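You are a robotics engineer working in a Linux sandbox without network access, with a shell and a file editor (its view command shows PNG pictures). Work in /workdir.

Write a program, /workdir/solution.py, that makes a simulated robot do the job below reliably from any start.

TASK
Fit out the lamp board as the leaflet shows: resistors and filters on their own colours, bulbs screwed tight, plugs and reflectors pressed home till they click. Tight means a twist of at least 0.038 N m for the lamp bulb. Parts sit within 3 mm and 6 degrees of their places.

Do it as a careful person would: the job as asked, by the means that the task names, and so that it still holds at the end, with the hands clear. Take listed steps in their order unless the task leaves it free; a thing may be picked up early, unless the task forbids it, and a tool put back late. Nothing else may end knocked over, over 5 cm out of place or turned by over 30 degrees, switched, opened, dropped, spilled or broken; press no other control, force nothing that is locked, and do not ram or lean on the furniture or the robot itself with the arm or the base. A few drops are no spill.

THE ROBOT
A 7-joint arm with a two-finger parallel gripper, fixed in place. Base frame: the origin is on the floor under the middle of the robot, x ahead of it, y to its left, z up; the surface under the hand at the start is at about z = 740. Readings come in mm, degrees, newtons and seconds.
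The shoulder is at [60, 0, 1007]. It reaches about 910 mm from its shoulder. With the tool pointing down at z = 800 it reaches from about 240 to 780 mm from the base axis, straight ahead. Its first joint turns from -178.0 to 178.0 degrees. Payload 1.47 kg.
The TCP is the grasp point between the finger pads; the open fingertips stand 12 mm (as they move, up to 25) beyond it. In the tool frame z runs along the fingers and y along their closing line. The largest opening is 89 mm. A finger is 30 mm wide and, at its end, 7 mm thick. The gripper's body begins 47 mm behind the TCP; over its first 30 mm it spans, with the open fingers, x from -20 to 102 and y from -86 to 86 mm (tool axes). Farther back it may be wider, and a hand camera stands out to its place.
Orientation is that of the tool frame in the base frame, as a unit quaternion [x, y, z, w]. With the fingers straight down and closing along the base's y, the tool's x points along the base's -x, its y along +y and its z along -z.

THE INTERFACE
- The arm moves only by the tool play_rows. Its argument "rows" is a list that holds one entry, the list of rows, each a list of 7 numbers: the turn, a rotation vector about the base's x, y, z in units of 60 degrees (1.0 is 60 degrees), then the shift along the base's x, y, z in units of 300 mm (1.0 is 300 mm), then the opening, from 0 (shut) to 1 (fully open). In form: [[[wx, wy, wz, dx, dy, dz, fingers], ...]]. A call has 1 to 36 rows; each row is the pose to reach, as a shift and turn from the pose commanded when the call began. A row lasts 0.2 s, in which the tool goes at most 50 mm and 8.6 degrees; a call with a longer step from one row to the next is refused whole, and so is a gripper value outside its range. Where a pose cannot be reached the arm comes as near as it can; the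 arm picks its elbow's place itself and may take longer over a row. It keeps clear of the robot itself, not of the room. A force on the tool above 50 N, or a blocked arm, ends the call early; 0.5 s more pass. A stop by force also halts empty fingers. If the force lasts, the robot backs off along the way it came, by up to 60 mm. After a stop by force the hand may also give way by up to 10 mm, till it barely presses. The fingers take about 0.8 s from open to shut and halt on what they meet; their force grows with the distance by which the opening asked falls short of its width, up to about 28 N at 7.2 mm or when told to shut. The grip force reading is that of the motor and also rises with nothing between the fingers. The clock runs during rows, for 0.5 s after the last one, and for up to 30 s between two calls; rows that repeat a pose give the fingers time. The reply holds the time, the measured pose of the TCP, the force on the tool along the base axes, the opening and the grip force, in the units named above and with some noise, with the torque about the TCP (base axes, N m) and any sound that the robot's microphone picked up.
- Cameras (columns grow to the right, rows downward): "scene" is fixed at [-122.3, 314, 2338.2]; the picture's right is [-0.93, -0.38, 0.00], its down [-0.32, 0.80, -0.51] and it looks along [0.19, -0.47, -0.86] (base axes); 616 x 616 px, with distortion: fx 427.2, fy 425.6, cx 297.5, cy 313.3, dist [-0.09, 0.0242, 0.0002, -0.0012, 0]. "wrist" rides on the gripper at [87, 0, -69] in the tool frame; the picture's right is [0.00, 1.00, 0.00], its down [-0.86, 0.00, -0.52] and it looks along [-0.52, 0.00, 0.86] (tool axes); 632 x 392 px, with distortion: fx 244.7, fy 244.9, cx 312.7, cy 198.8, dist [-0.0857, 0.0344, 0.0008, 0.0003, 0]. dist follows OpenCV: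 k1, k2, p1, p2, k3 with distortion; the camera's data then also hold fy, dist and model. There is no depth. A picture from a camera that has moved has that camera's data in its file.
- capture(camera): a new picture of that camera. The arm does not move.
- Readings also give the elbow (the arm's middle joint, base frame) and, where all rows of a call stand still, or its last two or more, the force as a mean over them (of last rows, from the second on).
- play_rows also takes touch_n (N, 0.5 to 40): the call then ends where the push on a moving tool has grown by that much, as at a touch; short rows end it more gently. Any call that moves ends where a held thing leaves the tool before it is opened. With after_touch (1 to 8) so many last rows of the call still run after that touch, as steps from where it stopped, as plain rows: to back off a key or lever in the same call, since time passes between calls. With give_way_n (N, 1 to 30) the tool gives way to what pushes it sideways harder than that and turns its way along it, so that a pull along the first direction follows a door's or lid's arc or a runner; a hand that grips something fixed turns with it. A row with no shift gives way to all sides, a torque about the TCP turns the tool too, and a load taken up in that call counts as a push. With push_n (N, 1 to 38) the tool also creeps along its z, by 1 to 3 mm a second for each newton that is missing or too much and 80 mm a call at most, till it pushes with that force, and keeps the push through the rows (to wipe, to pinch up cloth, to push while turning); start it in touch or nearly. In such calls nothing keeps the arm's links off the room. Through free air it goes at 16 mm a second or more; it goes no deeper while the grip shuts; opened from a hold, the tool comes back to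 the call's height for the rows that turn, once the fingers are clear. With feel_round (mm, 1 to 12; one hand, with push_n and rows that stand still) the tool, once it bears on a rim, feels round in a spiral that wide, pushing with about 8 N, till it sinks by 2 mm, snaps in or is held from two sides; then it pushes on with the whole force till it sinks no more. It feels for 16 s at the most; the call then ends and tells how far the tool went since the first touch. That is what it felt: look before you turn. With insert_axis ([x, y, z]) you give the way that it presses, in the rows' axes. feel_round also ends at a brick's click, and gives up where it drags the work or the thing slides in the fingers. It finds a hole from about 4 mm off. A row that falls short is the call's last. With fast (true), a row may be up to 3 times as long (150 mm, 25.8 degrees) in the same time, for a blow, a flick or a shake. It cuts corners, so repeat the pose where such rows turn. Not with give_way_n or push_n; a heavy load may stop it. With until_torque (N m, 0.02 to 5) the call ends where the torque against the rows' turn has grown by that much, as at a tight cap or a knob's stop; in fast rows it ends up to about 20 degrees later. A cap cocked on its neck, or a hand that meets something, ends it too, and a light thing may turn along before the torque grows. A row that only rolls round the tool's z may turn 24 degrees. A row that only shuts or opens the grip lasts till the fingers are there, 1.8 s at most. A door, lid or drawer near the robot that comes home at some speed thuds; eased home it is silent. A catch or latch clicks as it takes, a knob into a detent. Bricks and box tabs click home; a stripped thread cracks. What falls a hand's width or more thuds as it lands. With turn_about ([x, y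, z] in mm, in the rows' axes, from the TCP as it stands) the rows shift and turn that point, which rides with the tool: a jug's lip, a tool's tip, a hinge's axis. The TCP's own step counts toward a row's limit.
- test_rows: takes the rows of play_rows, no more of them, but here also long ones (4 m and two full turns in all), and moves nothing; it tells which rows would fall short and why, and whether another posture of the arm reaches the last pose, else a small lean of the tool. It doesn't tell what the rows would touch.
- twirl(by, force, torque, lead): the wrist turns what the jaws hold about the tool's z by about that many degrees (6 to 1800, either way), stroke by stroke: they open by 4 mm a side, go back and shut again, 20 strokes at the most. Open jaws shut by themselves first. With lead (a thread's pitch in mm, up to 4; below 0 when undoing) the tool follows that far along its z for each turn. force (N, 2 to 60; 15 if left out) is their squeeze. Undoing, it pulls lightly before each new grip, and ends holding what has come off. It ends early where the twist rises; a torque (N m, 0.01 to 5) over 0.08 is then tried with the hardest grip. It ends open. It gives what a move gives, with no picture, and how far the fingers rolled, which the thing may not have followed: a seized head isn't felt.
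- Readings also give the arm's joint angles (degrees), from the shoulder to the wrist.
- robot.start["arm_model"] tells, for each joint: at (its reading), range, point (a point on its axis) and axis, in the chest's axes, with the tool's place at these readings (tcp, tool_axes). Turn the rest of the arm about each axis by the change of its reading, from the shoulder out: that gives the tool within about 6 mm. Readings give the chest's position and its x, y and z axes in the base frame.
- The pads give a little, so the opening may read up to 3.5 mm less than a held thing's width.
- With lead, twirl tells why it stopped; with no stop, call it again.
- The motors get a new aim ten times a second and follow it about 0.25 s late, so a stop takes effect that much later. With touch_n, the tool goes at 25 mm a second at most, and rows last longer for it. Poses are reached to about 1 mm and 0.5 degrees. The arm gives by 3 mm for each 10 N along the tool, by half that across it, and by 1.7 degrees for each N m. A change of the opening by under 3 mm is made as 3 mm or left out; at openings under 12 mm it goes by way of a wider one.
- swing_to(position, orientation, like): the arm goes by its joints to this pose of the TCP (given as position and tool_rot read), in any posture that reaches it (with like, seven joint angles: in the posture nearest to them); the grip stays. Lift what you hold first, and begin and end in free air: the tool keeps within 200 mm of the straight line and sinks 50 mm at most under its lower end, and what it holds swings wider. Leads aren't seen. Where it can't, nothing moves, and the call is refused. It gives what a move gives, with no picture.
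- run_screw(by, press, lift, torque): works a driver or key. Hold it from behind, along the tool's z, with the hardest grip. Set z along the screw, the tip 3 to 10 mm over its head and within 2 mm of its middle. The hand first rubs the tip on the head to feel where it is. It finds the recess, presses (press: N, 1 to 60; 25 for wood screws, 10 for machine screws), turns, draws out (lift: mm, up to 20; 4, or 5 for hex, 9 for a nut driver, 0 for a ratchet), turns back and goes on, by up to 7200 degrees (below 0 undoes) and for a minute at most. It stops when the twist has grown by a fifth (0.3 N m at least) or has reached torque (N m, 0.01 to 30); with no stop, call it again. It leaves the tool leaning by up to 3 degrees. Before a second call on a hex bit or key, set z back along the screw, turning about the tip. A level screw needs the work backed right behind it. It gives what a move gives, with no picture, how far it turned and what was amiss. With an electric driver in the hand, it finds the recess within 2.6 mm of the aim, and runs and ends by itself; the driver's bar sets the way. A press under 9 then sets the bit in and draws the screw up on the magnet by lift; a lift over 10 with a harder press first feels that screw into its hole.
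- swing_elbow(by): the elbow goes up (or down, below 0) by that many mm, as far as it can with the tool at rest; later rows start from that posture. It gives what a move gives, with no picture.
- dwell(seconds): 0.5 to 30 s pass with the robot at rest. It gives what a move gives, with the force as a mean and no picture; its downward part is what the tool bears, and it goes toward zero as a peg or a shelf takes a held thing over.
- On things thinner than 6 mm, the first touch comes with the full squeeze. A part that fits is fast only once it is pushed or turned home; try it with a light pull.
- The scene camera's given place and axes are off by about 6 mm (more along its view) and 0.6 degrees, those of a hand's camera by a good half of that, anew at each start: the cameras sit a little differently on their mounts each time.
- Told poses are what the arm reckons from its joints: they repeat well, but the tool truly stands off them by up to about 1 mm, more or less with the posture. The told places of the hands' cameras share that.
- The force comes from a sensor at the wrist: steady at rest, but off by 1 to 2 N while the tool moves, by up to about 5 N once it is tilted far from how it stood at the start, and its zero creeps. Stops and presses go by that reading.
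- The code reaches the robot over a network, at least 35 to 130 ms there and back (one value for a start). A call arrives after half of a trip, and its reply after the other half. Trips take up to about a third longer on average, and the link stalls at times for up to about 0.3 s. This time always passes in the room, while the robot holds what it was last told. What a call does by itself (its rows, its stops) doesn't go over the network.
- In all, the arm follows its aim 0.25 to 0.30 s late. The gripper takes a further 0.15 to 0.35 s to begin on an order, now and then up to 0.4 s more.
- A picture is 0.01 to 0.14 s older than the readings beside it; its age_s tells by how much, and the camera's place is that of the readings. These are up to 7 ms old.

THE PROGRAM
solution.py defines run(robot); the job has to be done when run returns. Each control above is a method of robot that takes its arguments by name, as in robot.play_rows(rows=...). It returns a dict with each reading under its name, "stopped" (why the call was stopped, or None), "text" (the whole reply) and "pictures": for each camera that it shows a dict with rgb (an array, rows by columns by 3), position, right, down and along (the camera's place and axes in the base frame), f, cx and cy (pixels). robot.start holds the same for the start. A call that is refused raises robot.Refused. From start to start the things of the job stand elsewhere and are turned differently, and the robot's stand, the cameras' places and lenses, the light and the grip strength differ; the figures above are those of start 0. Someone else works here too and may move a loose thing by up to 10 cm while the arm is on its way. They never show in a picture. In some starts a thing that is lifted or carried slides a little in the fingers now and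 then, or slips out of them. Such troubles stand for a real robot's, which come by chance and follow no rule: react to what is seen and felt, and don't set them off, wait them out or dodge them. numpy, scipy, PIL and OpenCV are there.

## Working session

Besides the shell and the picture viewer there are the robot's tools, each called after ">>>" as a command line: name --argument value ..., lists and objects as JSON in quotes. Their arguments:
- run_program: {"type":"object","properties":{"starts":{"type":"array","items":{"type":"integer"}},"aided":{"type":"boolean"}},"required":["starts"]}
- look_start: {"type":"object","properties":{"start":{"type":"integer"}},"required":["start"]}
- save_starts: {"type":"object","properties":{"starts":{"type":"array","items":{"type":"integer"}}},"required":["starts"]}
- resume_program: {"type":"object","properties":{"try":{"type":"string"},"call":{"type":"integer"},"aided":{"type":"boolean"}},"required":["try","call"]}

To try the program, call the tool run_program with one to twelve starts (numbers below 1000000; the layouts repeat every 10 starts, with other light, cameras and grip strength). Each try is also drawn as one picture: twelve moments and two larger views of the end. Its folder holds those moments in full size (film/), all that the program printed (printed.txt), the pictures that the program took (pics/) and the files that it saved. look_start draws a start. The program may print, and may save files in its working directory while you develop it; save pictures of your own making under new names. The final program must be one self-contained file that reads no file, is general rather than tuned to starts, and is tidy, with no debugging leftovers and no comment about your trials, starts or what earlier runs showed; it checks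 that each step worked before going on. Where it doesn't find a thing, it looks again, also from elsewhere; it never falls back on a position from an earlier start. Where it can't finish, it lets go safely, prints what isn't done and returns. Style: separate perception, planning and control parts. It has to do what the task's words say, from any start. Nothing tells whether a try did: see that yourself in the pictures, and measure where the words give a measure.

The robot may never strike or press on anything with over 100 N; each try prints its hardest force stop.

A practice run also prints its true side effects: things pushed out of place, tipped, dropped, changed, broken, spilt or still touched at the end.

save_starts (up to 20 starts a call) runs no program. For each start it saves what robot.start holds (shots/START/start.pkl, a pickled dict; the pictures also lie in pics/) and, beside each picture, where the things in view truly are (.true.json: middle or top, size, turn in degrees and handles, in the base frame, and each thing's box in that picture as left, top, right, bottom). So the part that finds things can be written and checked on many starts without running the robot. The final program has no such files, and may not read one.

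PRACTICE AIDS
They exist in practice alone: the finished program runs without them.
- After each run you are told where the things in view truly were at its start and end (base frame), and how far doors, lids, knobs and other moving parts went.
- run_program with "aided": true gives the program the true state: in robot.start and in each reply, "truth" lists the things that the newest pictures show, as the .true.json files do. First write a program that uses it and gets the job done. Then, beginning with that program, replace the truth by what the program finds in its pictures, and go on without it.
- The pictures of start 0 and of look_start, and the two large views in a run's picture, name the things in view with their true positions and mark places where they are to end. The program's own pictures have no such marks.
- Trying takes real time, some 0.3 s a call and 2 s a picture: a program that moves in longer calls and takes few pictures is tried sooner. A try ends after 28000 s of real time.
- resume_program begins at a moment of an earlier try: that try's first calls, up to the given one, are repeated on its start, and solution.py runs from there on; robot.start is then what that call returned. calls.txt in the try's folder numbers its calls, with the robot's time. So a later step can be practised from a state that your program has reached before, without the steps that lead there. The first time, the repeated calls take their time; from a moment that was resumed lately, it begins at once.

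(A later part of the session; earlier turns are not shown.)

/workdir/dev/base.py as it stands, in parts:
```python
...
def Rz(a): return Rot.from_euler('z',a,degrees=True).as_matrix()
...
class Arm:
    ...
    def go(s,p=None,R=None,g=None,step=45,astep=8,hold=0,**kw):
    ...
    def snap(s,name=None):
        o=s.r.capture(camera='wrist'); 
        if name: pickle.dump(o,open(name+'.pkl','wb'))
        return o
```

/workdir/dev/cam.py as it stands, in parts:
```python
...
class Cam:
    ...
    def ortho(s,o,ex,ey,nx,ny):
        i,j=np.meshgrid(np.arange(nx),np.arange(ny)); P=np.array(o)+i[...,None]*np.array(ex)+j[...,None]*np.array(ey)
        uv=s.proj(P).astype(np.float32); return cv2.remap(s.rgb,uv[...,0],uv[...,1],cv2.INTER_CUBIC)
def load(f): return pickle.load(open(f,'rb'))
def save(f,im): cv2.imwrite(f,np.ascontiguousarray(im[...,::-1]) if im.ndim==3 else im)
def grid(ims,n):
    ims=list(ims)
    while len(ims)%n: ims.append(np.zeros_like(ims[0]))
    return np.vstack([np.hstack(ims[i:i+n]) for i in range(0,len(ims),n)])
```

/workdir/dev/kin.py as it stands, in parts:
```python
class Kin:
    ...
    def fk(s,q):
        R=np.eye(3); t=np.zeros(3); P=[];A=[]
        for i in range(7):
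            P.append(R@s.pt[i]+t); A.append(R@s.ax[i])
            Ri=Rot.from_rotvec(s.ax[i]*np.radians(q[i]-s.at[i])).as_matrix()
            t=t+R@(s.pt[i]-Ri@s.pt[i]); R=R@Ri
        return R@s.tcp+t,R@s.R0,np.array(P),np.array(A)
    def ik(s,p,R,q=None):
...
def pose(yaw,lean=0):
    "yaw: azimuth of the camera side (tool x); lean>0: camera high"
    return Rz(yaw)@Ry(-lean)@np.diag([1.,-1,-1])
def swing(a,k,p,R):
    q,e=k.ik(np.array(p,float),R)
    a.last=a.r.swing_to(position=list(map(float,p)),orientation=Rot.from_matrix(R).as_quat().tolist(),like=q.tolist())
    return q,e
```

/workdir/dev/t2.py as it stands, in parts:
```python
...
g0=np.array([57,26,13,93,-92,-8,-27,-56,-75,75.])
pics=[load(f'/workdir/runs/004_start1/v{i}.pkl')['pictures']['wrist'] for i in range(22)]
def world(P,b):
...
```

View /workdir/dev/a.png

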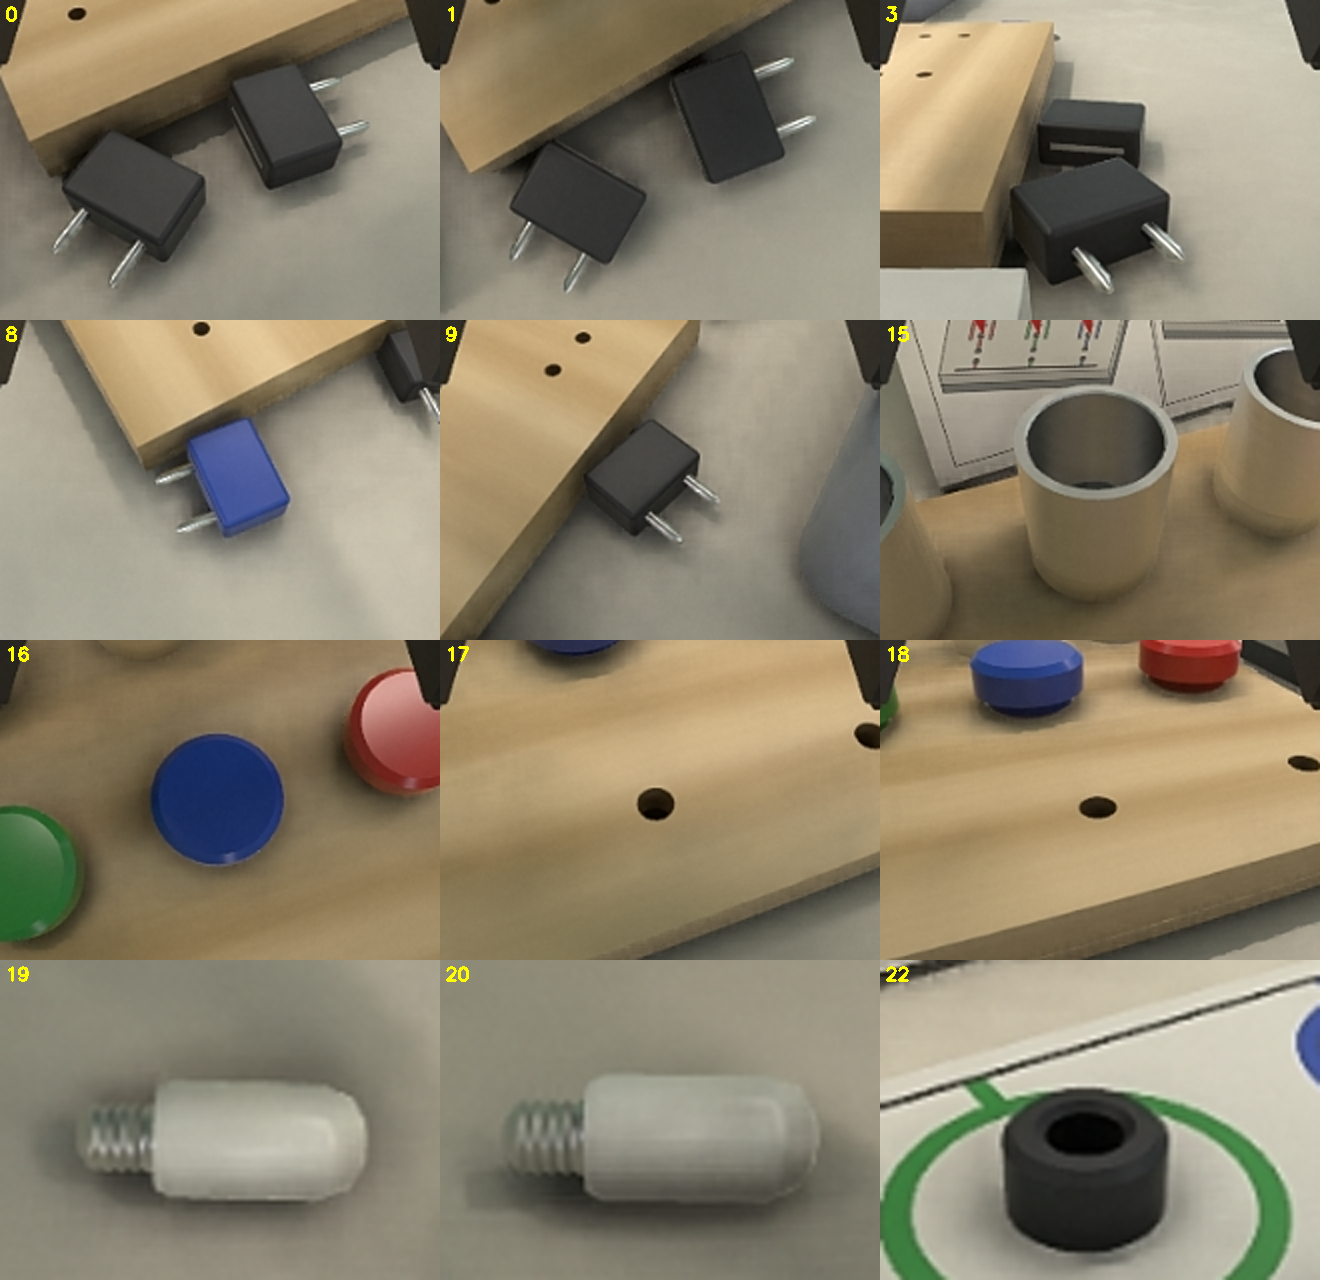

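```bash
cd /workdir; cat > dev/t1.py <<'E'
import sys; sys.path.insert(0,'/workdir/dev')
from cam import *
corr=np.array([-0.6,0.84,4.6,-0.05,0.01,-0.17])
C=lambda i: Cam(load(f'/workdir/runs/005_start1/v{i}.pkl')['pictures']['wrist'],corr)
def o(i,c,yaw,half,n=420,tick=10):
    a=np.radians(yaw); ex=np.array([np.cos(a),np.sin(a),0]); ey=np.array([np.sin(a),-np.cos(a),0]); s=2*half/n
    im=C(i).ortho(np.array(c)-half*ex-half*ey,ex*s,ey*s,n,n).copy()
    for k in np.arange(-(half//tick),half//tick+1):
        for m in np.arange(-(half//tick),half//tick+1):
            cv2.circle(im,(int(round(n/2+k*tick/s)),int(round(n/2+m*tick/s))),2 if k==m==0 else 1,(255,0,255),-1)
    cv2.putText(im,f'{i} z={c[2]} tick {tick}',(5,20),0,.6,(255,255,0),2); return im
save('/workdir/dev/a.png',grid([o(1,[482,-285,756],-99,30),o(1,[482,-285,748],-99,30),o(21,[496,366,748],149,30),
   o(5,[600,-297,762],-90,110,tick=15),o(13,[625,213,759],-90,140,tick=20),o(17,[540,213,759],-90,15,tick=5),
   o(15,[705,213,811],-90,30),o(16,[620,213,780],-90,30),o(23,[644.6,-55.8,784],-90,15,tick=5)],3))
E
python3 dev/t1.py
```

```text
(no output)
```

View /workdir/dev/a.png

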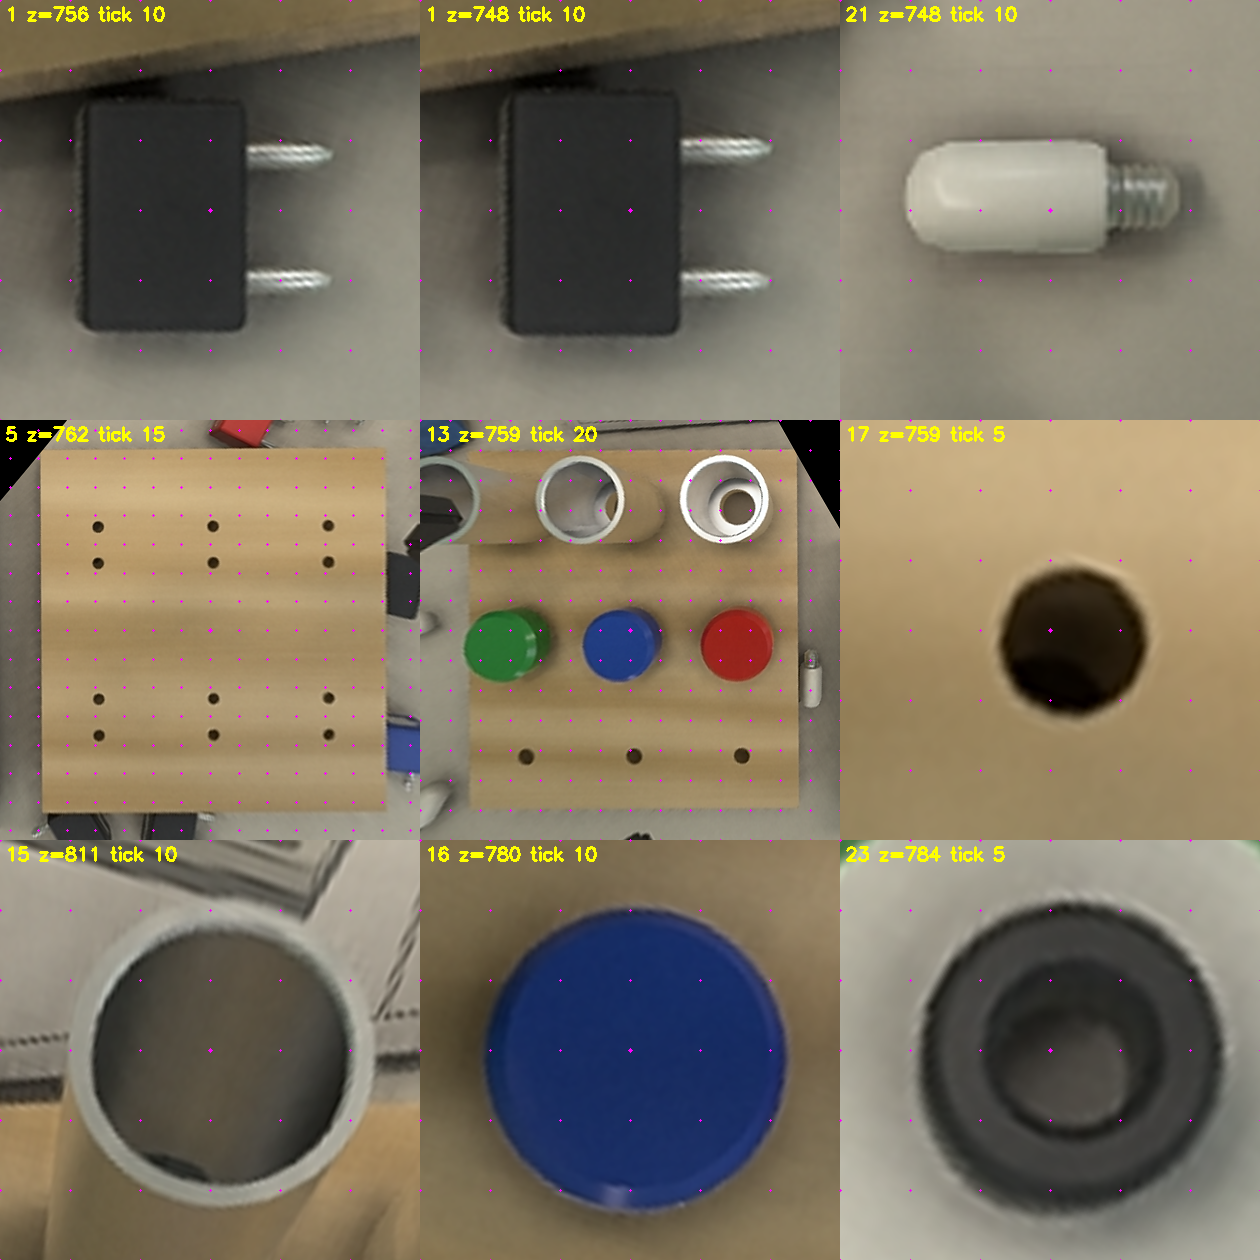

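```bash
cd /workdir
cat > dev/t1.py <<'E'
import sys; sys.path.insert(0,'/workdir/dev')
from cam import *
L=lambda i: load(f'/workdir/runs/005_start1/v{i}.pkl')['pictures']['wrist']['rgb'][::-1,::-1]
G=lambda g: load(f'/workdir/runs/004_start1/g{g}.pkl')['pictures']['wrist']['rgb'][::-1,::-1]
gam=lambda im:(255*(im/255.)**.6).astype(np.uint8)
save('/workdir/dev/a.png',grid([L(26),L(27),L(28),L(29),gam(G(50)),gam(G(16))],2))
E
python3 dev/t1.py
```

```text
(no output)
```

View /workdir/dev/a.png

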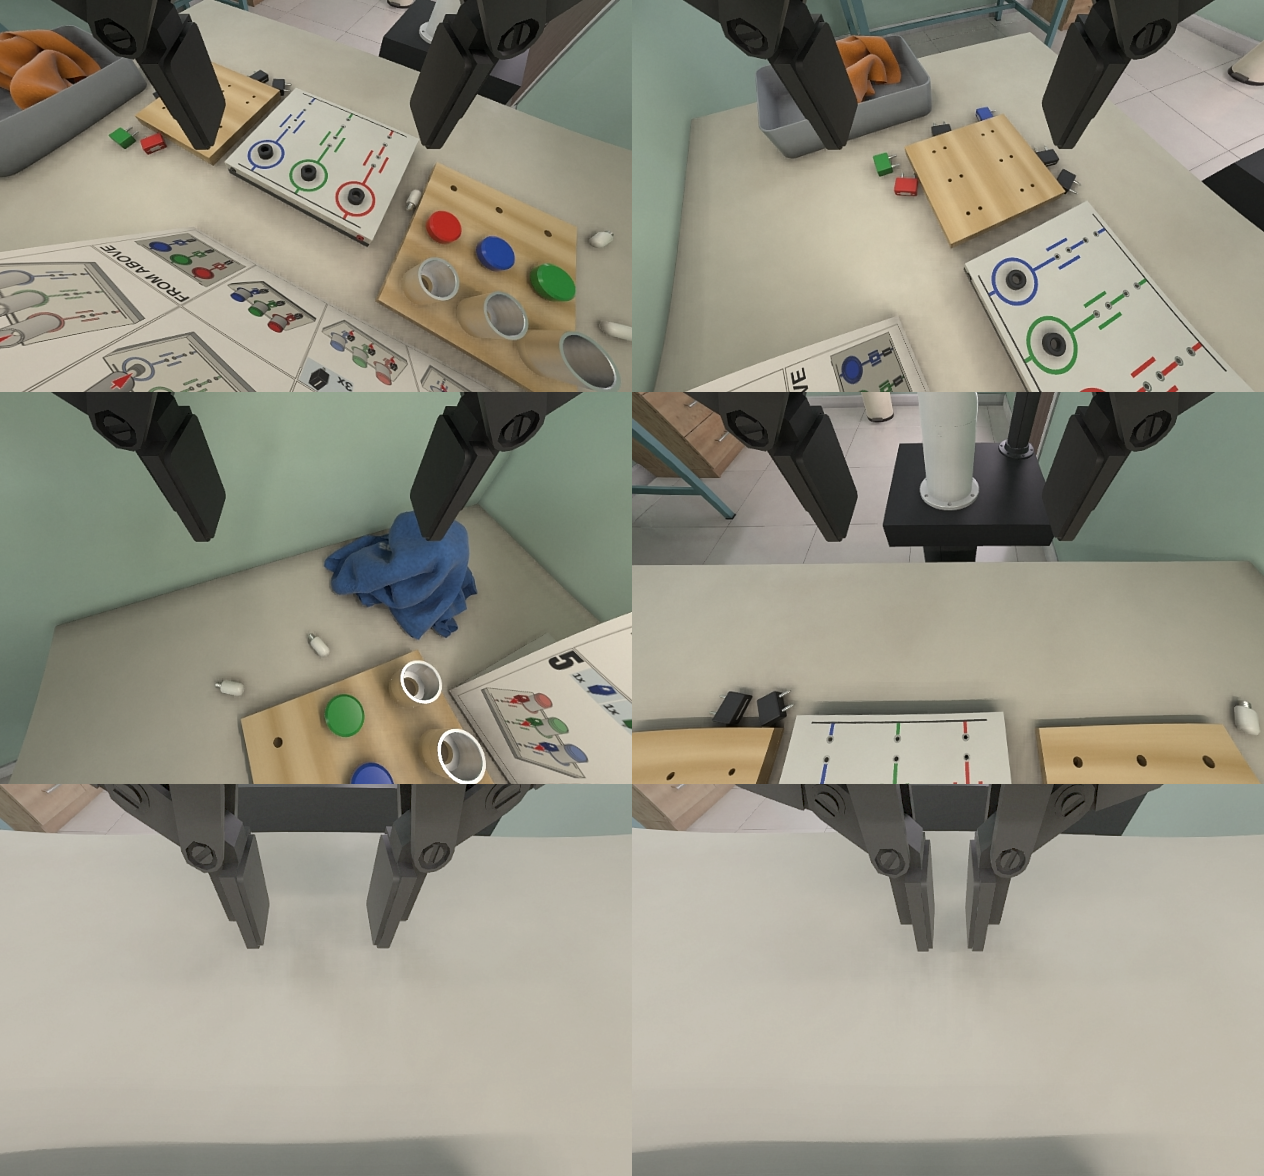

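```bash
cd /workdir; cat > dev/exp.py <<'E'
np.set_printoptions(precision=1,suppress=True,linewidth=200)
def tip(g): return np.interp(g,[0,8,16,24,34,40,50,70,89],[24.9,25.5,25.7,25.7,25.1,24.7,23.5,19.2,12.6])
def show(tag,o):
    ex={k:v for k,v in o.items() if k not in('stopped','text','time','position','tool_rot','contact_force','moment','finger_gap','grasp_force','joint angles','elbow','chest position','chest axes','truth','pictures',"joints allow a turn about the tool's z of") and not k.startswith('stopped in')}
    print(tag,o.get('time'),o.get('position'),'F',o.get('contact_force'),'M',o.get('moment'),'gap',o.get('finger_gap'),o.get('grasp_force'),(o['stopped'] or '')[:90],ex or '')
def truth(a,name,tag=None):
    o=a.snap(tag); 
    print('   T',[(t['centre'],t['yaw'],t['tilt']) for t in o.get('truth',[]) if name in t['name'] and np.linalg.norm(np.array(t['centre'])-a.p)<70])
def rel(a,d,n=1,hold=0,**kw):
    rows=[[0,0,0,*(np.array(d)*k/n/300),a.g] for k in range(1,n+1)]; rows+=[rows[-1]]*hold
    a.last=a.r.play_rows(rows=[[list(map(float,r)) for r in rows]],**kw); return a.last
def grip(a,g):
    a.g=g/89; return rel(a,[0,0,0],1,1)
def fine(a,p,R):
    for i in range(3):
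        o=a.go(p,R,hold=1)
        if np.linalg.norm(a.p-p)<0.25: break
    return o
def jgo(a,k,p,R):
    q0=np.array(a.last['joint angles']); q1,e=k.ik(np.array(p,float),R); n=int(np.ceil(np.abs(q1-q0).max()/6))+1
    ps=[k.fk(q0+(q1-q0)*i/n)[:2] for i in range(n+1)]
    for s in range(0,n,36):
        p0,R0=(a.p,a.R)
        rows=[[*(Rot.from_matrix(R@R0.T).as_rotvec(degrees=True)/60),*((p-p0)/300),a.g] for p,R in ps[s+1:s+37]]
        a.last=a.r.play_rows(rows=[[list(map(float,r)) for r in rows]])
    print('   jgo',q1,a.last['joint angles'],round(e,4)); return a.last
BC=np.array([589.6,-58.7,770]); BR=Rz(-88.61)
def board(x,y,z=0): return BC+BR@np.array([x,y,z])
E
cat dev/base.py dev/kin.py dev/exp.py > solution.py; cat >> solution.py <<'E'
def run(robot):
    a=Arm(robot); k=Kin(robot.start)
    swing(a,k,[450,300,900],pose(0))
    for d in (0,0,0.3,0.3,0.3,-0.3,-0.3,-0.3,1,1,-1,-1,5,-5):
        p=a.p; rel(a,[d,d,0],1,1); print(d,a.p-p,end='; ')
    print()
    c=np.array([496.1,363.7,748]); ax=Rz(149)[:,0]; g=c-ax*3
    R=pose(-31); a.g=30/89
    jgo(a,k,[*g[:2],830],R); fine(a,[*g[:2],790],R); show('above',a.go([*g[:2],740+tip(16)+1.5],R,step=10)); show('grip',grip(a,0))
    show('lift',a.go([*g[:2],800],R,step=10)); truth(a,'bulb','b0')
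    R=pose(-90)   # screw now points +y
    jgo(a,k,[400,0,800],R); show('down',a.go([400,0,760],R,step=2,touch_n=2)); show('open',grip(a,30)); a.go([400,0,830]); truth(a,'bulb','b1')
    R=pose(90,70); corner=np.array([400,3+8.5-6,741]); tcp=corner-R@np.array([-15,0,tip(16)])
    swing(a,k,tcp+[0,0,90],R); show('tilt',a.last); print(a.last['joint angles']); truth(a,'bulb','b2')
    show('probe',a.go(tcp+[0,-50,20],R)); show('probe',a.go(tcp+[0,-50,-8],R,step=2,touch_n=2)); print('expected',tcp-[0,0,1]); a.go(tcp+[0,-50,20],R)
    fine(a,tcp+[0,0,20],R); show('down',a.go(tcp,R,step=4,touch_n=3)); truth(a,'bulb','b3'); show('grip',grip(a,0)); truth(a,'bulb','b4')
    tipw=np.array([400,3+19,748]); rel_tip=a.R.T@(tipw-a.p); print('tip in tool',rel_tip)
    a.go(tcp+[0,0,50],R,step=15); truth(a,'bulb','b5')
    R=pose(90,-20); h=board(0,56,14)
    jgo(a,k,h+[-150,0,50]-R@rel_tip,R); jgo(a,k,h+[0,0,20]-R@rel_tip,R); show('over',fine(a,h+[0,0,3]-R@rel_tip,R)); truth(a,'bulb','b6')
    show('in',a.go(h+[0,0,-12]-R@rel_tip,R,step=1,touch_n=2)); print('tip',a.p+a.R@rel_tip-h); truth(a,'bulb','b7')
    show('open',grip(a,30)); truth(a,'bulb','b8'); a.go(a.p+[0,0,50]); truth(a,'bulb','b9')
    R=pose(0); jgo(a,k,h+[0,0,70],R); fine(a,h+[0,0,12+tip(16)],R); truth(a,'bulb','b10')
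    for i in range(3):
        o=robot.twirl(by=720,force=15,torque=0.06,lead=1.8); a.last=o; show('twirl',o); print(o['text'][-400:]); truth(a,'bulb',f'b{11+i}')
    a.g=30/89; a.go(a.p+[0,0,50]); truth(a,'bulb','b14')
E
```

```text
(no output)
```

>>> run_program --starts '[1]' --aided true

```text
start 1: the program ran to its end; ended at 85 s after 67 calls; force stops 0; side effects: none; picture: runs/006_start1/film.png
truly, at the start (base frame, mm): lamp board middle [589.0, -57.0, 762.0], turned -89.0 degrees; red filter middle [620.0, 141.0, 769.0], turned -90.0 degrees; green filter middle [620.0, 285.0, 769.0], turned -90.0 degrees; blue filter middle [620.0, 213.0, 769.0], turned -90.0 degrees; link plug middle [482.0, -285.0, 748.0], turned -99.0 degrees; red resistor plug middle [713.0, -329.0, 748.0], turned -118.0 degrees; lamp bulb middle [496.0, 366.0, 748.0], turned 149.0 degrees; reflector tube middle [705.0, 285.0, 785.0], turned -90.0 degrees; link plug middle [480.0, -221.0, 748.0], turned 120.0 degrees; green resistor plug middle [730.0, -379.0, 748.0], turned 176.0 degrees; lamp bulb middle [623.0, 380.0, 748.0], turned 109.0 degrees; reflector tube middle [705.0, 213.0, 785.0], turned -90.0 degrees; link plug middle [619.0, -410.0, 748.0], turned -102.0 degrees; blue resistor plug middle [524.0, -406.0, 748.0], turned 173.0 degrees; lamp bulb middle [587.0, 94.0, 748.0], turned -2.0 degrees; reflector tube middle [705.0, 141.0, 785.0], turned -90.0 degrees
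truly, at the end (base frame, mm): lamp board middle [589.0, -57.0, 762.0], turned -89.0 degrees; red filter middle [620.0, 141.0, 769.0], turned -90.0 degrees; green filter middle [620.0, 285.0, 769.0], turned -90.0 degrees; blue filter middle [620.0, 213.0, 769.0], turned -90.0 degrees; link plug middle [482.0, -285.0, 748.0], turned -99.0 degrees; red resistor plug middle [713.0, -329.0, 748.0], turned -118.0 degrees; lamp bulb middle [647.0, -35.0, 784.0], turned -167.0 degrees; reflector tube middle [705.0, 285.0, 785.0], turned -90.0 degrees; link plug middle [480.0, -221.0, 748.0], turned 120.0 degrees; green resistor plug middle [730.0, -379.0, 748.0], turned 176.0 degrees; lamp bulb middle [623.0, 380.0, 748.0], turned 109.0 degrees; reflector tube middle [705.0, 213.0, 785.0], turned -90.0 degrees; link plug middle [619.0, -410.0, 748.0], turned -102.0 degrees; blue resistor plug middle [524.0, -406.0, 748.0], turned 173.0 degrees; lamp bulb middle [587.0, 94.0, 748.0], turned -2.0 degrees; reflector tube middle [705.0, 141.0, 785.0], turned -90.0 degrees
0, 807.0], 105.0, 0)]
in 67.3 [646.0, -40.4, 816.1] F [-0.3, -0.1, 0.3] M [0.06, -0.01, -0.03] gap 15.1 27.8 stopped in row 9: the force on the tool changed by as much as was asked; the commanded pos 
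tip [ 0.   0.3 -3.2]
   T [([646.0, -58.0, 801.0], 105.0, 0)]
open 68.7 [646.3, -41.2, 816.1] F [-0.1, -0.2, 0.1] M [0.06, -0.03, -0.01] gap 29.9 0.1  {'mean force': [-0.21, -0.16, 0.13]}
   T [([647.0, -35.0, 784.0], -167.0, 111)]
   T []
   jgo [-5.6 29.2  0.  96.4  0.  54.4 -5.6] [-1.1, 29.3, -5.5, 96.2, 3.5, 54.7, -7.6] 0.0
   T [([647.0, -35.0, 784.0], -167.0, 111)]
twirl 79.0 [645.7, -57.5, 821.2] F [-0.1, 0.0, 0.1] M [0.01, -0.02, 0.0] gap 0.0 22.4 the jaws are shut, and hold nothing {'mean force': [0.01, -0.16, 0.2], 'fingers rolled': 0.0, 'strokes': 0}
, 0.002, 0.002]
contact_force: [-0.1, 0.0, 0.1]
mean force: [0.01, -0.16, 0.2]
moment: [0.01, -0.02, 0.0]
finger_gap: 0.0
grasp_force: 22.4
joint angles: [-1.0, 32.0, -5.4, 98.1, 3.4, 49.9, -7.4]
elbow: [258.9, -7.9, 1228.0]
chest position: [0.1, -0.0, 1007.0]
chest axes: [[1.0, 0.0, 0.0], [0.0, 1.0, 0.0], [0.0, 0.0, 1.0]]
fingers rolled: 0.0
strokes: 0
stopped: the jaws are shut, and hold nothing
   T [([647.0, -35.0, 784.0], -167.0, 111)]
twirl 81.2 [645.7, -57.5, 821.2] F [0.2, 0.0, 0.4] M [0.01, 0.03, -0.01] gap 0.0 21.9 the jaws are shut, and hold nothing {'mean force': [0.01, -0.14, 0.22], 'fingers rolled': 0.0, 'strokes': 0}
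 0.002, 0.002]
contact_force: [0.2, 0.0, 0.4]
mean force: [0.01, -0.14, 0.22]
moment: [0.01, 0.03, -0.01]
finger_gap: 0.0
grasp_force: 21.9
joint angles: [-1.0, 32.0, -5.4, 98.1, 3.4, 49.9, -7.4]
elbow: [258.9, -7.9, 1228.0]
chest position: [0.1, -0.0, 1007.0]
chest axes: [[1.0, 0.0, 0.0], [0.0, 1.0, 0.0], [0.0, 0.0, 1.0]]
fingers rolled: 0.0
strokes: 0
stopped: the jaws are shut, and hold nothing
   T [([647.0, -35.0, 784.0], -167.0, 111)]
twirl 83.3 [645.7, -57.4, 821.2] F [0.0, -0.1, 0.3] M [0.03, 0.0, 0.0] gap 0.0 22.8 the jaws are shut, and hold nothing {'mean force': [0.01, -0.12, 0.22], 'fingers rolled': 0.0, 'strokes': 0}
3, 0.002, 0.002]
contact_force: [0.0, -0.1, 0.3]
mean force: [0.01, -0.12, 0.22]
moment: [0.03, 0.0, 0.0]
finger_gap: 0.0
grasp_force: 22.8
joint angles: [-0.9, 32.0, -5.4, 98.1, 3.4, 49.9, -7.4]
elbow: [258.9, -7.9, 1228.0]
chest position: [0.1, -0.0, 1007.0]
chest axes: [[1.0, 0.0, 0.0], [0.0, 1.0, 0.0], [0.0, 0.0, 1.0]]
fingers rolled: 0.0
strokes: 0
stopped: the jaws are shut, and hold nothing
   T [([647.0, -35.0, 784.0], -167.0, 111)]
   T []
```

```bash
cd /workdir; sed "s/{'mean force[^}]*}//; s/the force on the tool changed.*//" runs/006_start1/printed.txt | head -32; cat -n runs/006_start1/calls.txt | sed -n 40,60p | tr '\n' ' '; cat > dev/sheet.py <<'E'
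import sys; sys.path.insert(0,'/workdir/dev')
from cam import *
import glob
run=glob.glob(f'/workdir/runs/{sys.argv[1]}_*')[0]; ims=[]
for n in sys.argv[2:]:
    im=load(f'{run}/{n}.pkl')['pictures']['wrist']['rgb'][::-1,::-1][70:270,214:424]
    im=cv2.resize((255*(im/255.)**.8).astype(np.uint8),None,fx=2,fy=2,interpolation=cv2.INTER_CUBIC); cv2.putText(im,n,(5,20),0,.6,(255,255,0),2); ims.append(im)
save('/workdir/dev/a.png',grid(ims,3))
E
python3 dev/sheet.py 006 b3 b4 b5 b6 b7 b8
```

```text
0 [-0.6  1.2  0.2]; 0 [ 0.  -0.1 -0.1]; 0.3 [0.  0.  0.1]; 0.3 [ 0.8  0.4 -0.4]; 0.3 [0.  0.  0.1]; -0.3 [0. 0. 0.]; -0.3 [0. 0. 0.]; -0.3 [-0.9 -0.6  0. ]; 1 [1.3 0.8 0. ]; 1 [ 0.8  0.5 -0.1]; -1 [-0.9 -0.6  0. ]; -1 [-1.1 -0.4  0.1]; 5 [ 5.   4.5 -0.1]; -5 [-4.6 -5.3  0.1]; 
   jgo [ 39.6  27.8   0.  103.    0.   49.2  70.5] [41.9, 28.0, -2.7, 102.6, 1.5, 49.5, 69.4] 0.0
above 24.7 [498.3, 362.5, 766.6] F [0.0, -0.3, 0.2] M [0.05, 0.0, 0.0] gap 29.9 0.1  
grip 26.3 [498.3, 362.6, 766.7] F [-0.1, -0.1, 0.3] M [0.02, -0.02, 0.0] gap 15.1 27.7  
lift 27.7 [499.2, 361.1, 800.4] F [-0.1, -0.2, -0.3] M [0.03, -0.01, -0.01] gap 15.1 28.2  
   T [([496.0, 363.0, 781.0], -122.0, 90)]
   jgo [  0.   -5.4   0.  155.2   0.   30.2  90. ] [22.0, -6.2, -22.7, 155.7, -4.3, 29.8, 93.1] 0.0
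down 34.7 [400.5, -0.5, 767.1] F [-1.8, -0.5, 5.4] M [0.01, 0.04, 0.0] gap 15.1 28.0 stopped in row 19: 
open 36.1 [400.5, -0.5, 767.2] F [-0.1, -0.2, 0.3] M [0.03, -0.02, -0.01] gap 29.9 0.2  
   T []
tilt 42.9 [400.2, -13.5, 853.6] F [0.6, 0.1, -0.1] M [-0.01, 0.06, 0.08] gap 29.9 0.1  
[-35.3, 19.5, -0.4, 131.6, 50.1, 88.1, -156.7]
   T []
probe 43.9 [399.3, -63.8, 783.4] F [0.8, 0.1, 0.2] M [-0.08, 0.07, 0.1] gap 29.9 0.0  
probe 47.1 [400.2, -63.5, 763.1] F [0.8, -0.1, 0.0] M [-0.02, 0.07, 0.12] gap 29.9 0.2 stopped in row 13: 
expected [400.  -13.5 762.9]
down 52.6 [400.3, -13.2, 764.6] F [0.6, 0.1, 0.3] M [-0.06, 0.06, 0.09] gap 29.9 0.2  
   T [([400.0, 3.0, 748.0], -180.0, 90)]
grip 54.3 [400.3, -13.3, 764.6] F [0.8, 0.0, 0.2] M [-0.03, 0.07, 0.1] gap 15.1 27.7  
   T [([400.0, 3.0, 748.0], 180.0, 90)]
tip in tool [-3.5 -0.3 38.9]
   T [([399.0, 3.0, 796.0], -179.0, 90)]
   jgo [  2.8   3.    0.  131.8 -26.7  49.4 -68.9] [0.6, 2.6, 2.3, 132.2, -27.3, 49.1, -68.4] 0.0
   jgo [  2.5  31.2   0.   97.  -24.6  55.2 -72.7] [0.8, 31.5, 1.9, 96.7, -25.7, 55.4, -72.1] 0.0
over 64.9 [645.4, -41.6, 822.3] F [-0.2, 0.0, 0.1] M [0.03, -0.05, -0.01] gap 15.1 27.7  
   T [([645.0, -59.0, 807.0], 105.0, 0)]
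in 67.3 [646.0, -40.4, 816.1] F [-0.3, -0.1, 0.3] M [0.06, -0.01, -0.03] gap 15.1 27.8 stopped in row 9: 
tip [ 0.   0.3 -3.2]
   T [([646.0, -58.0, 801.0], 105.0, 0)]
open 68.7 [646.3, -41.2, 816.1] F [-0.1, -0.2, 0.1] M [0.06, -0.03, -0.01] gap 29.9 0.1  
   T [([647.0, -35.0, 784.0], -167.0, 111)]
   T []
    40	40 54.4 s capture     41	41 55.8 s play_rows     42	42 55.9 s capture     43	43 59.9 s play_rows     44	44 61.9 s play_rows     45	45 62.9 s play_rows     46	46 63.9 s play_rows     47	47 64.9 s play_rows     48	48 65.0 s capture     49	49 67.3 s play_rows     50	50 67.3 s capture     51	51 68.7 s play_rows     52	52 68.8 s capture     53	53 70.0 s play_rows     54	54 70.0 s capture     55	55 73.2 s play_rows     56	56 74.2 s play_rows     57	57 75.2 s play_rows     58	58 76.2 s play_rows     59	59 76.3 s capture     60	60 79.0 s twirl 
```

View /workdir/dev/a.png

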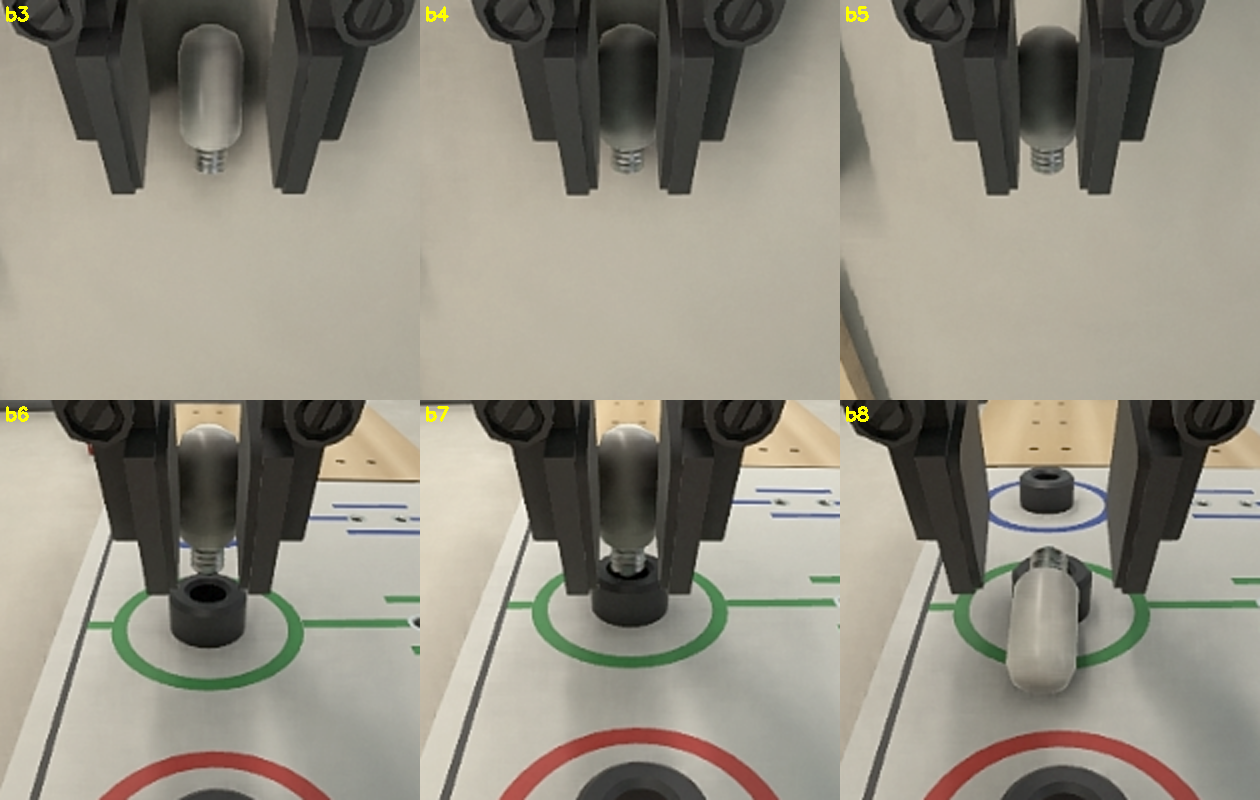

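```bash
cd /workdir; cat dev/base.py dev/kin.py dev/exp.py > solution.py; cat >> solution.py <<'E'
def run(robot):
    a=Arm(robot); k=Kin(dict(robot.start)) if 'arm_model' in robot.start else None
    print(list(robot.start))
    a.last=robot.dwell(seconds=0.5); a.g=0
    h=board(0,56,14); rel_tip=np.array([-3.5,-0.3,38.9]); R=pose(90,-20)
    show('sh',rel(a,[0,2.4,0],1,1)); truth(a,'bulb','b0')
    show('in',rel(a,[0,0,-15],15,touch_n=2)); print('tip',a.p+a.R@rel_tip-h); truth(a,'bulb','b1')
    for i in range(3): show('more',rel(a,[0,0,-1],1,2))
    truth(a,'bulb','b2');  show('back',rel(a,[0,0,3],1,2))
    show('open',grip(a,30)); truth(a,'bulb','b3'); a.go(a.p+[0,0,50]); truth(a,'bulb','b4')
    R=pose(90); a.go(h+[0,0,70],R); fine(a,h+[0,0,14+tip(16)],R); truth(a,'bulb','b5')
    for i in range(3):
        o=robot.twirl(by=720,force=15,torque=0.06,lead=1.8); a.last=o; show('twirl',o); print(o['text'].split('chest axes')[1][50:]); truth(a,'bulb',f'b{6+i}')
    a.g=30/89; a.go(a.p+[0,0,50]); truth(a,'bulb','b14')
E
```

```text
(no output)
```

>>> resume_program --try "006_start1" --call 48 --aided true

```text
start 1: the program ran to its end; ended at 172 s after 27 calls; force stops 0; side effects: none; picture: runs/007_start1/film.png
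truly, at the start (base frame, mm): lamp board middle [589.0, -57.0, 762.0], turned -89.0 degrees; red filter middle [620.0, 141.0, 769.0], turned -90.0 degrees; green filter middle [620.0, 285.0, 769.0], turned -90.0 degrees; blue filter middle [620.0, 213.0, 769.0], turned -90.0 degrees; link plug middle [482.0, -285.0, 748.0], turned -99.0 degrees; red resistor plug middle [713.0, -329.0, 748.0], turned -118.0 degrees; lamp bulb middle [496.0, 366.0, 748.0], turned 149.0 degrees; reflector tube middle [705.0, 285.0, 785.0], turned -90.0 degrees; link plug middle [480.0, -221.0, 748.0], turned 120.0 degrees; green resistor plug middle [730.0, -379.0, 748.0], turned 176.0 degrees; lamp bulb middle [623.0, 380.0, 748.0], turned 109.0 degrees; reflector tube middle [705.0, 213.0, 785.0], turned -90.0 degrees; link plug middle [619.0, -410.0, 748.0], turned -102.0 degrees; blue resistor plug middle [524.0, -406.0, 748.0], turned 173.0 degrees; lamp bulb middle [587.0, 94.0, 748.0], turned -2.0 degrees; reflector tube middle [705.0, 141.0, 785.0], turned -90.0 degrees
truly, at the end (base frame, mm): lamp board middle [589.0, -57.0, 762.0], turned -89.0 degrees; red filter middle [620.0, 141.0, 769.0], turned -90.0 degrees; green filter middle [620.0, 285.0, 769.0], turned -90.0 degrees; blue filter middle [620.0, 213.0, 769.0], turned -90.0 degrees; link plug middle [482.0, -285.0, 748.0], turned -99.0 degrees; lamp bulb middle [645.0, -56.0, 793.0], turned 109.0 degrees; reflector tube middle [705.0, 285.0, 785.0], turned -90.0 degrees; link plug middle [480.0, -221.0, 748.0], turned 120.0 degrees; green resistor plug middle [730.0, -379.0, 748.0], turned 176.0 degrees; lamp bulb middle [623.0, 380.0, 748.0], turned 109.0 degrees; reflector tube middle [705.0, 213.0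, 785.0], turned -90.0 degrees; link plug middle [619.0, -410.0, 748.0], turned -102.0 degrees; blue resistor plug middle [524.0, -406.0, 748.0], turned 173.0 degrees; lamp bulb middle [587.0, 94.0, 748.0], turned -2.0 degrees; reflector tube middle [705.0, 141.0, 785.0], turned -90.0 degrees; lamp board leaflet middle [872.0, 59.0, 873.0], turned -86.0 degrees
['stopped', 'text', 'time', 'position', 'tool_rot', 'contact_force', 'moment', 'finger_gap', 'grasp_force', 'joint angles', 'elbow', 'chest position', 'chest axes', 'taken', 'truth', 'pictures', 'arm_model']
sh 67.0 [645.5, -39.3, 822.5] F [0.0, -0.2, -0.1] M [0.05, -0.03, -0.03] gap 15.1 28.5  
   T [([645.0, -57.0, 807.0], 105.0, 0)]
in 69.6 [645.7, -38.9, 813.5] F [-0.1, -0.2, -0.1] M [0.09, -0.01, 0.02] gap 15.1 28.1 stopped in row 10: the force on the tool changed by as much as was asked; the commanded po 
tip [-0.4  1.8 -5.8]
   T [([645.0, -56.0, 798.0], 105.0, 0)]
more 70.9 [645.7, -38.8, 813.5] F [-0.8, -0.3, 2.7] M [0.04, 0.01, 0.0] gap 15.1 27.6  {'mean force': [-0.92, -0.15, 2.23]}
more 72.1 [645.7, -38.8, 813.4] F [-1.6, -0.3, 4.2] M [0.01, 0.05, -0.03] gap 15.1 28.4  {'mean force': [-1.65, -0.25, 4.2]}
more 73.2 [645.7, -38.8, 813.4] F [-2.6, -0.1, 6.0] M [-0.03, 0.06, -0.04] gap 15.1 27.7  {'mean force': [-2.52, -0.23, 5.86]}
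   T [([645.0, -56.0, 798.0], 104.0, 0)]
back 74.5 [645.7, -38.9, 813.5] F [0.3, -0.4, 0.5] M [0.03, -0.01, -0.02] gap 15.1 28.0  {'mean force': [0.08, -0.39, 0.74]}
open 75.9 [645.7, -38.9, 813.5] F [-0.1, -0.2, 0.2] M [0.05, -0.04, -0.01] gap 29.9 0.0  {'mean force': [-0.13, -0.27, 0.12]}
   T [([645.0, -56.0, 798.0], 104.0, 0)]
   T [([645.0, -56.0, 798.0], 104.0, 0)]
   T [([645.0, -56.0, 798.0], 104.0, 0)]
twirl 122.8 [645.9, -57.4, 820.1] F [0.1, -0.1, 0.3] M [0.02, 0.01, 0.0] gap 24.0 0.0  {'mean force': [0.04, -0.18, 0.25], 'fingers rolled': 720.0, 'strokes': 5}
0]]
fingers rolled: 720.0
strokes: 5
   T [([645.0, -56.0, 795.0], 104.0, 0)]
twirl 158.9 [646.0, -57.1, 818.6] F [0.2, -0.1, 0.3] M [0.03, 0.02, -0.01] gap 23.1 0.0 the twist at the wrist rose to the torque asked for {'mean force': [0.08, -0.21, 0.39], 'fingers rolled': 339.0, 'strokes': 5}
0]]
fingers rolled: 339.0
strokes: 5
stopped: the twist at the wrist rose to the torque asked for
   T [([645.0, -56.0, 793.0], 106.0, 0)]
twirl 171.3 [646.0, -57.2, 818.6] F [-0.3, -0.2, 0.2] M [0.05, -0.05, -0.01] gap 24.5 0.0 the twist at the wrist rose to the torque asked for {'mean force': [-0.08, -0.2, 0.21], 'fingers rolled': 1.0, 'strokes': 2}
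0]]
fingers rolled: 1.0
strokes: 2
stopped: the twist at the wrist rose to the torque asked for
   T [([645.0, -56.0, 793.0], 109.0, 0)]
   T []
```

```bash
cd /workdir
wc -l runs/007_start1/calls.txt; tail -1 runs/007_start1/calls.txt; cat dev/base.py dev/kin.py dev/exp.py > solution.py; cat >> solution.py <<'E'
def run(robot):
    a=Arm(robot); k=Kin(dict(robot.start))
    a.last=robot.dwell(seconds=0.5); a.g=60/89
    h=board(0,56,0); R=pose(0)
    c=np.array([705,139.5,791+24.3]); a.go([645,-57,880]); jgo(a,k,c+[0,0,35],R); fine(a,c+[0,0,25],R); truth(a,'refl','r0'); show('at',a.go(c,R,step=8,touch_n=4)); show('grip',grip(a,0)); truth(a,'refl','r1')
    off=a.p-[705,139.5,759]
    a.go(c+[0,0,60],R,step=15); truth(a,'refl','r2'); jgo(a,k,h+off+[0,0,55],R); fine(a,h+off+[0,0,46],R); truth(a,'refl','r3')
    show('in',rel(a,[0,0,-50],25,touch_n=3)); print('bottom',a.p-off-h); truth(a,'refl','r4')
    for i in range(7):
        o=rel(a,[0,0,-2],1,2); show('more',o)
        if 'click' in o['text']: print(o['text'][-200:]); break
    truth(a,'refl','r5'); a.go(a.p+[0,0,0]);rel(a,[0,0,2*i],2,1); show('open',grip(a,60)); a.go(a.p+[0,0,50]); truth(a,'refl','r6')
    c=np.array([620,283.5,768+24.3]); jgo(a,k,c+[0,0,70],R); fine(a,c+[0,0,25],R); show('at',a.go(c,R,step=8,touch_n=4)); show('grip',grip(a,0)); truth(a,'filter','f1')
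    off=a.p-[620,283.5,759]
    a.go(c+[0,0,90],R,step=15); truth(a,'filter','f2'); jgo(a,k,h+off+[0,0,70],R); fine(a,h+off+[0,0,57],R); truth(a,'filter','f3')
    show('in',rel(a,[0,0,-20],15,touch_n=3)); print('bottom',a.p-off-h); truth(a,'filter','f4')
    for i in range(3): show('more',rel(a,[0,0,-1.5],1,2))
    rel(a,[0,0,4.5],1,1); show('open',grip(a,60)); a.go(a.p+[0,0,50]); truth(a,'filter','f6')
    # plug (730,-379) yaw 176 green: body centre 6.5 behind middle
    ax=Rz(176)[:,0]; c=np.array([730,-380.5,748])-ax*6.5
    R=pose(-4,28); a.g=46/89; corner=c+[0,0,-7]-[3,0,0]; tcp=corner-R@np.array([-15,0,tip(34)])
    jgo(a,k,[600,-200,900],pose(-4,10)); jgo(a,k,tcp+[0,0,60],R); fine(a,tcp+[0,0,25],R); truth(a,'plug','p0'); show('at',a.go(tcp,R,step=8,touch_n=4)); show('grip',grip(a,0)); truth(a,'plug','p1')
    cin=a.R.T@(c-a.p); a.go(tcp+[0,0,60],R,step=15); truth(a,'plug','p2')
    R=pose(-90,28); s=np.array([400,0,748.]); jgo(a,k,s-R@cin+[0,0,60],R); fine(a,s-R@cin+[0,0,8],R); show('down',rel(a,[0,0,-12],8,touch_n=2)); s[:2]=(a.p+a.R@cin)[:2]; grip(a,46); truth(a,'plug','p3'); a.go(a.p+[0,0,70]); print(s)
    R=pose(90,70); corner=s+[0,0,-7]; tcp=corner-R@np.array([-15,0,tip(34)])
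    swing(a,k,tcp+[0,0,90],R); truth(a,'plug','p4'); fine(a,tcp+[0,0,20],R); show('down',a.go(tcp,R,step=4,touch_n=3)); show('grip',grip(a,0)); truth(a,'plug','p5')
    rel_tip=a.R.T@(s+[0,25.5,0]-a.p); a.go(tcp+[0,0,50],R,step=15); truth(a,'plug','p6')
    R=pose(-90,-20); h=np.array([555,-298.5,762.])
    jgo(a,k,[400,-100,850],pose(0,0)); jgo(a,k,h+[0,0,40]-R@rel_tip,R); show('over',fine(a,h+[0,0,3]-R@rel_tip,R)); truth(a,'plug','p7')
    show('in',rel(a,[0,0,-19],15,touch_n=2)); print('tip',a.p+a.R@rel_tip-h); truth(a,'plug','p8'); grip(a,46); truth(a,'plug','p9'); a.go(a.p+[0,0,50])
    R=pose(0); a.g=28/89; c=h+[0,0,5+tip(16)]; jgo(a,k,c+[0,0,50],R); fine(a,c+[0,0,25],R); truth(a,'plug','p10'); show('at',a.go(c,R,step=8,touch_n=4)); show('grip',grip(a,0)); truth(a,'plug','p11')
    off=a.p-h+[0,0,13]; show('lift',a.go(c+[0,0,40],R,step=8)); h=board(0,-18); R=pose(1.4); jgo(a,k,h+off+[0,0,25],R); fine(a,h+off+[0,0,3],R); truth(a,'plug','p12')
    show('in',rel(a,[0,0,-19],15,touch_n=3)); print('tip',a.p-off-h); truth(a,'plug','p13')
    for i in range(8):
        o=rel(a,[0,0,-2],1,2); show('more',o)
        if 'click' in o['text']: print(o['text'][-200:]); break
    truth(a,'plug','p14'); rel(a,[0,0,2*i],2,1); show('open',grip(a,28)); a.go(a.p+[0,0,50]); truth(a,'plug','p15')
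E
```

```text
75 runs/007_start1/calls.txt
75 172.5 s capture
```

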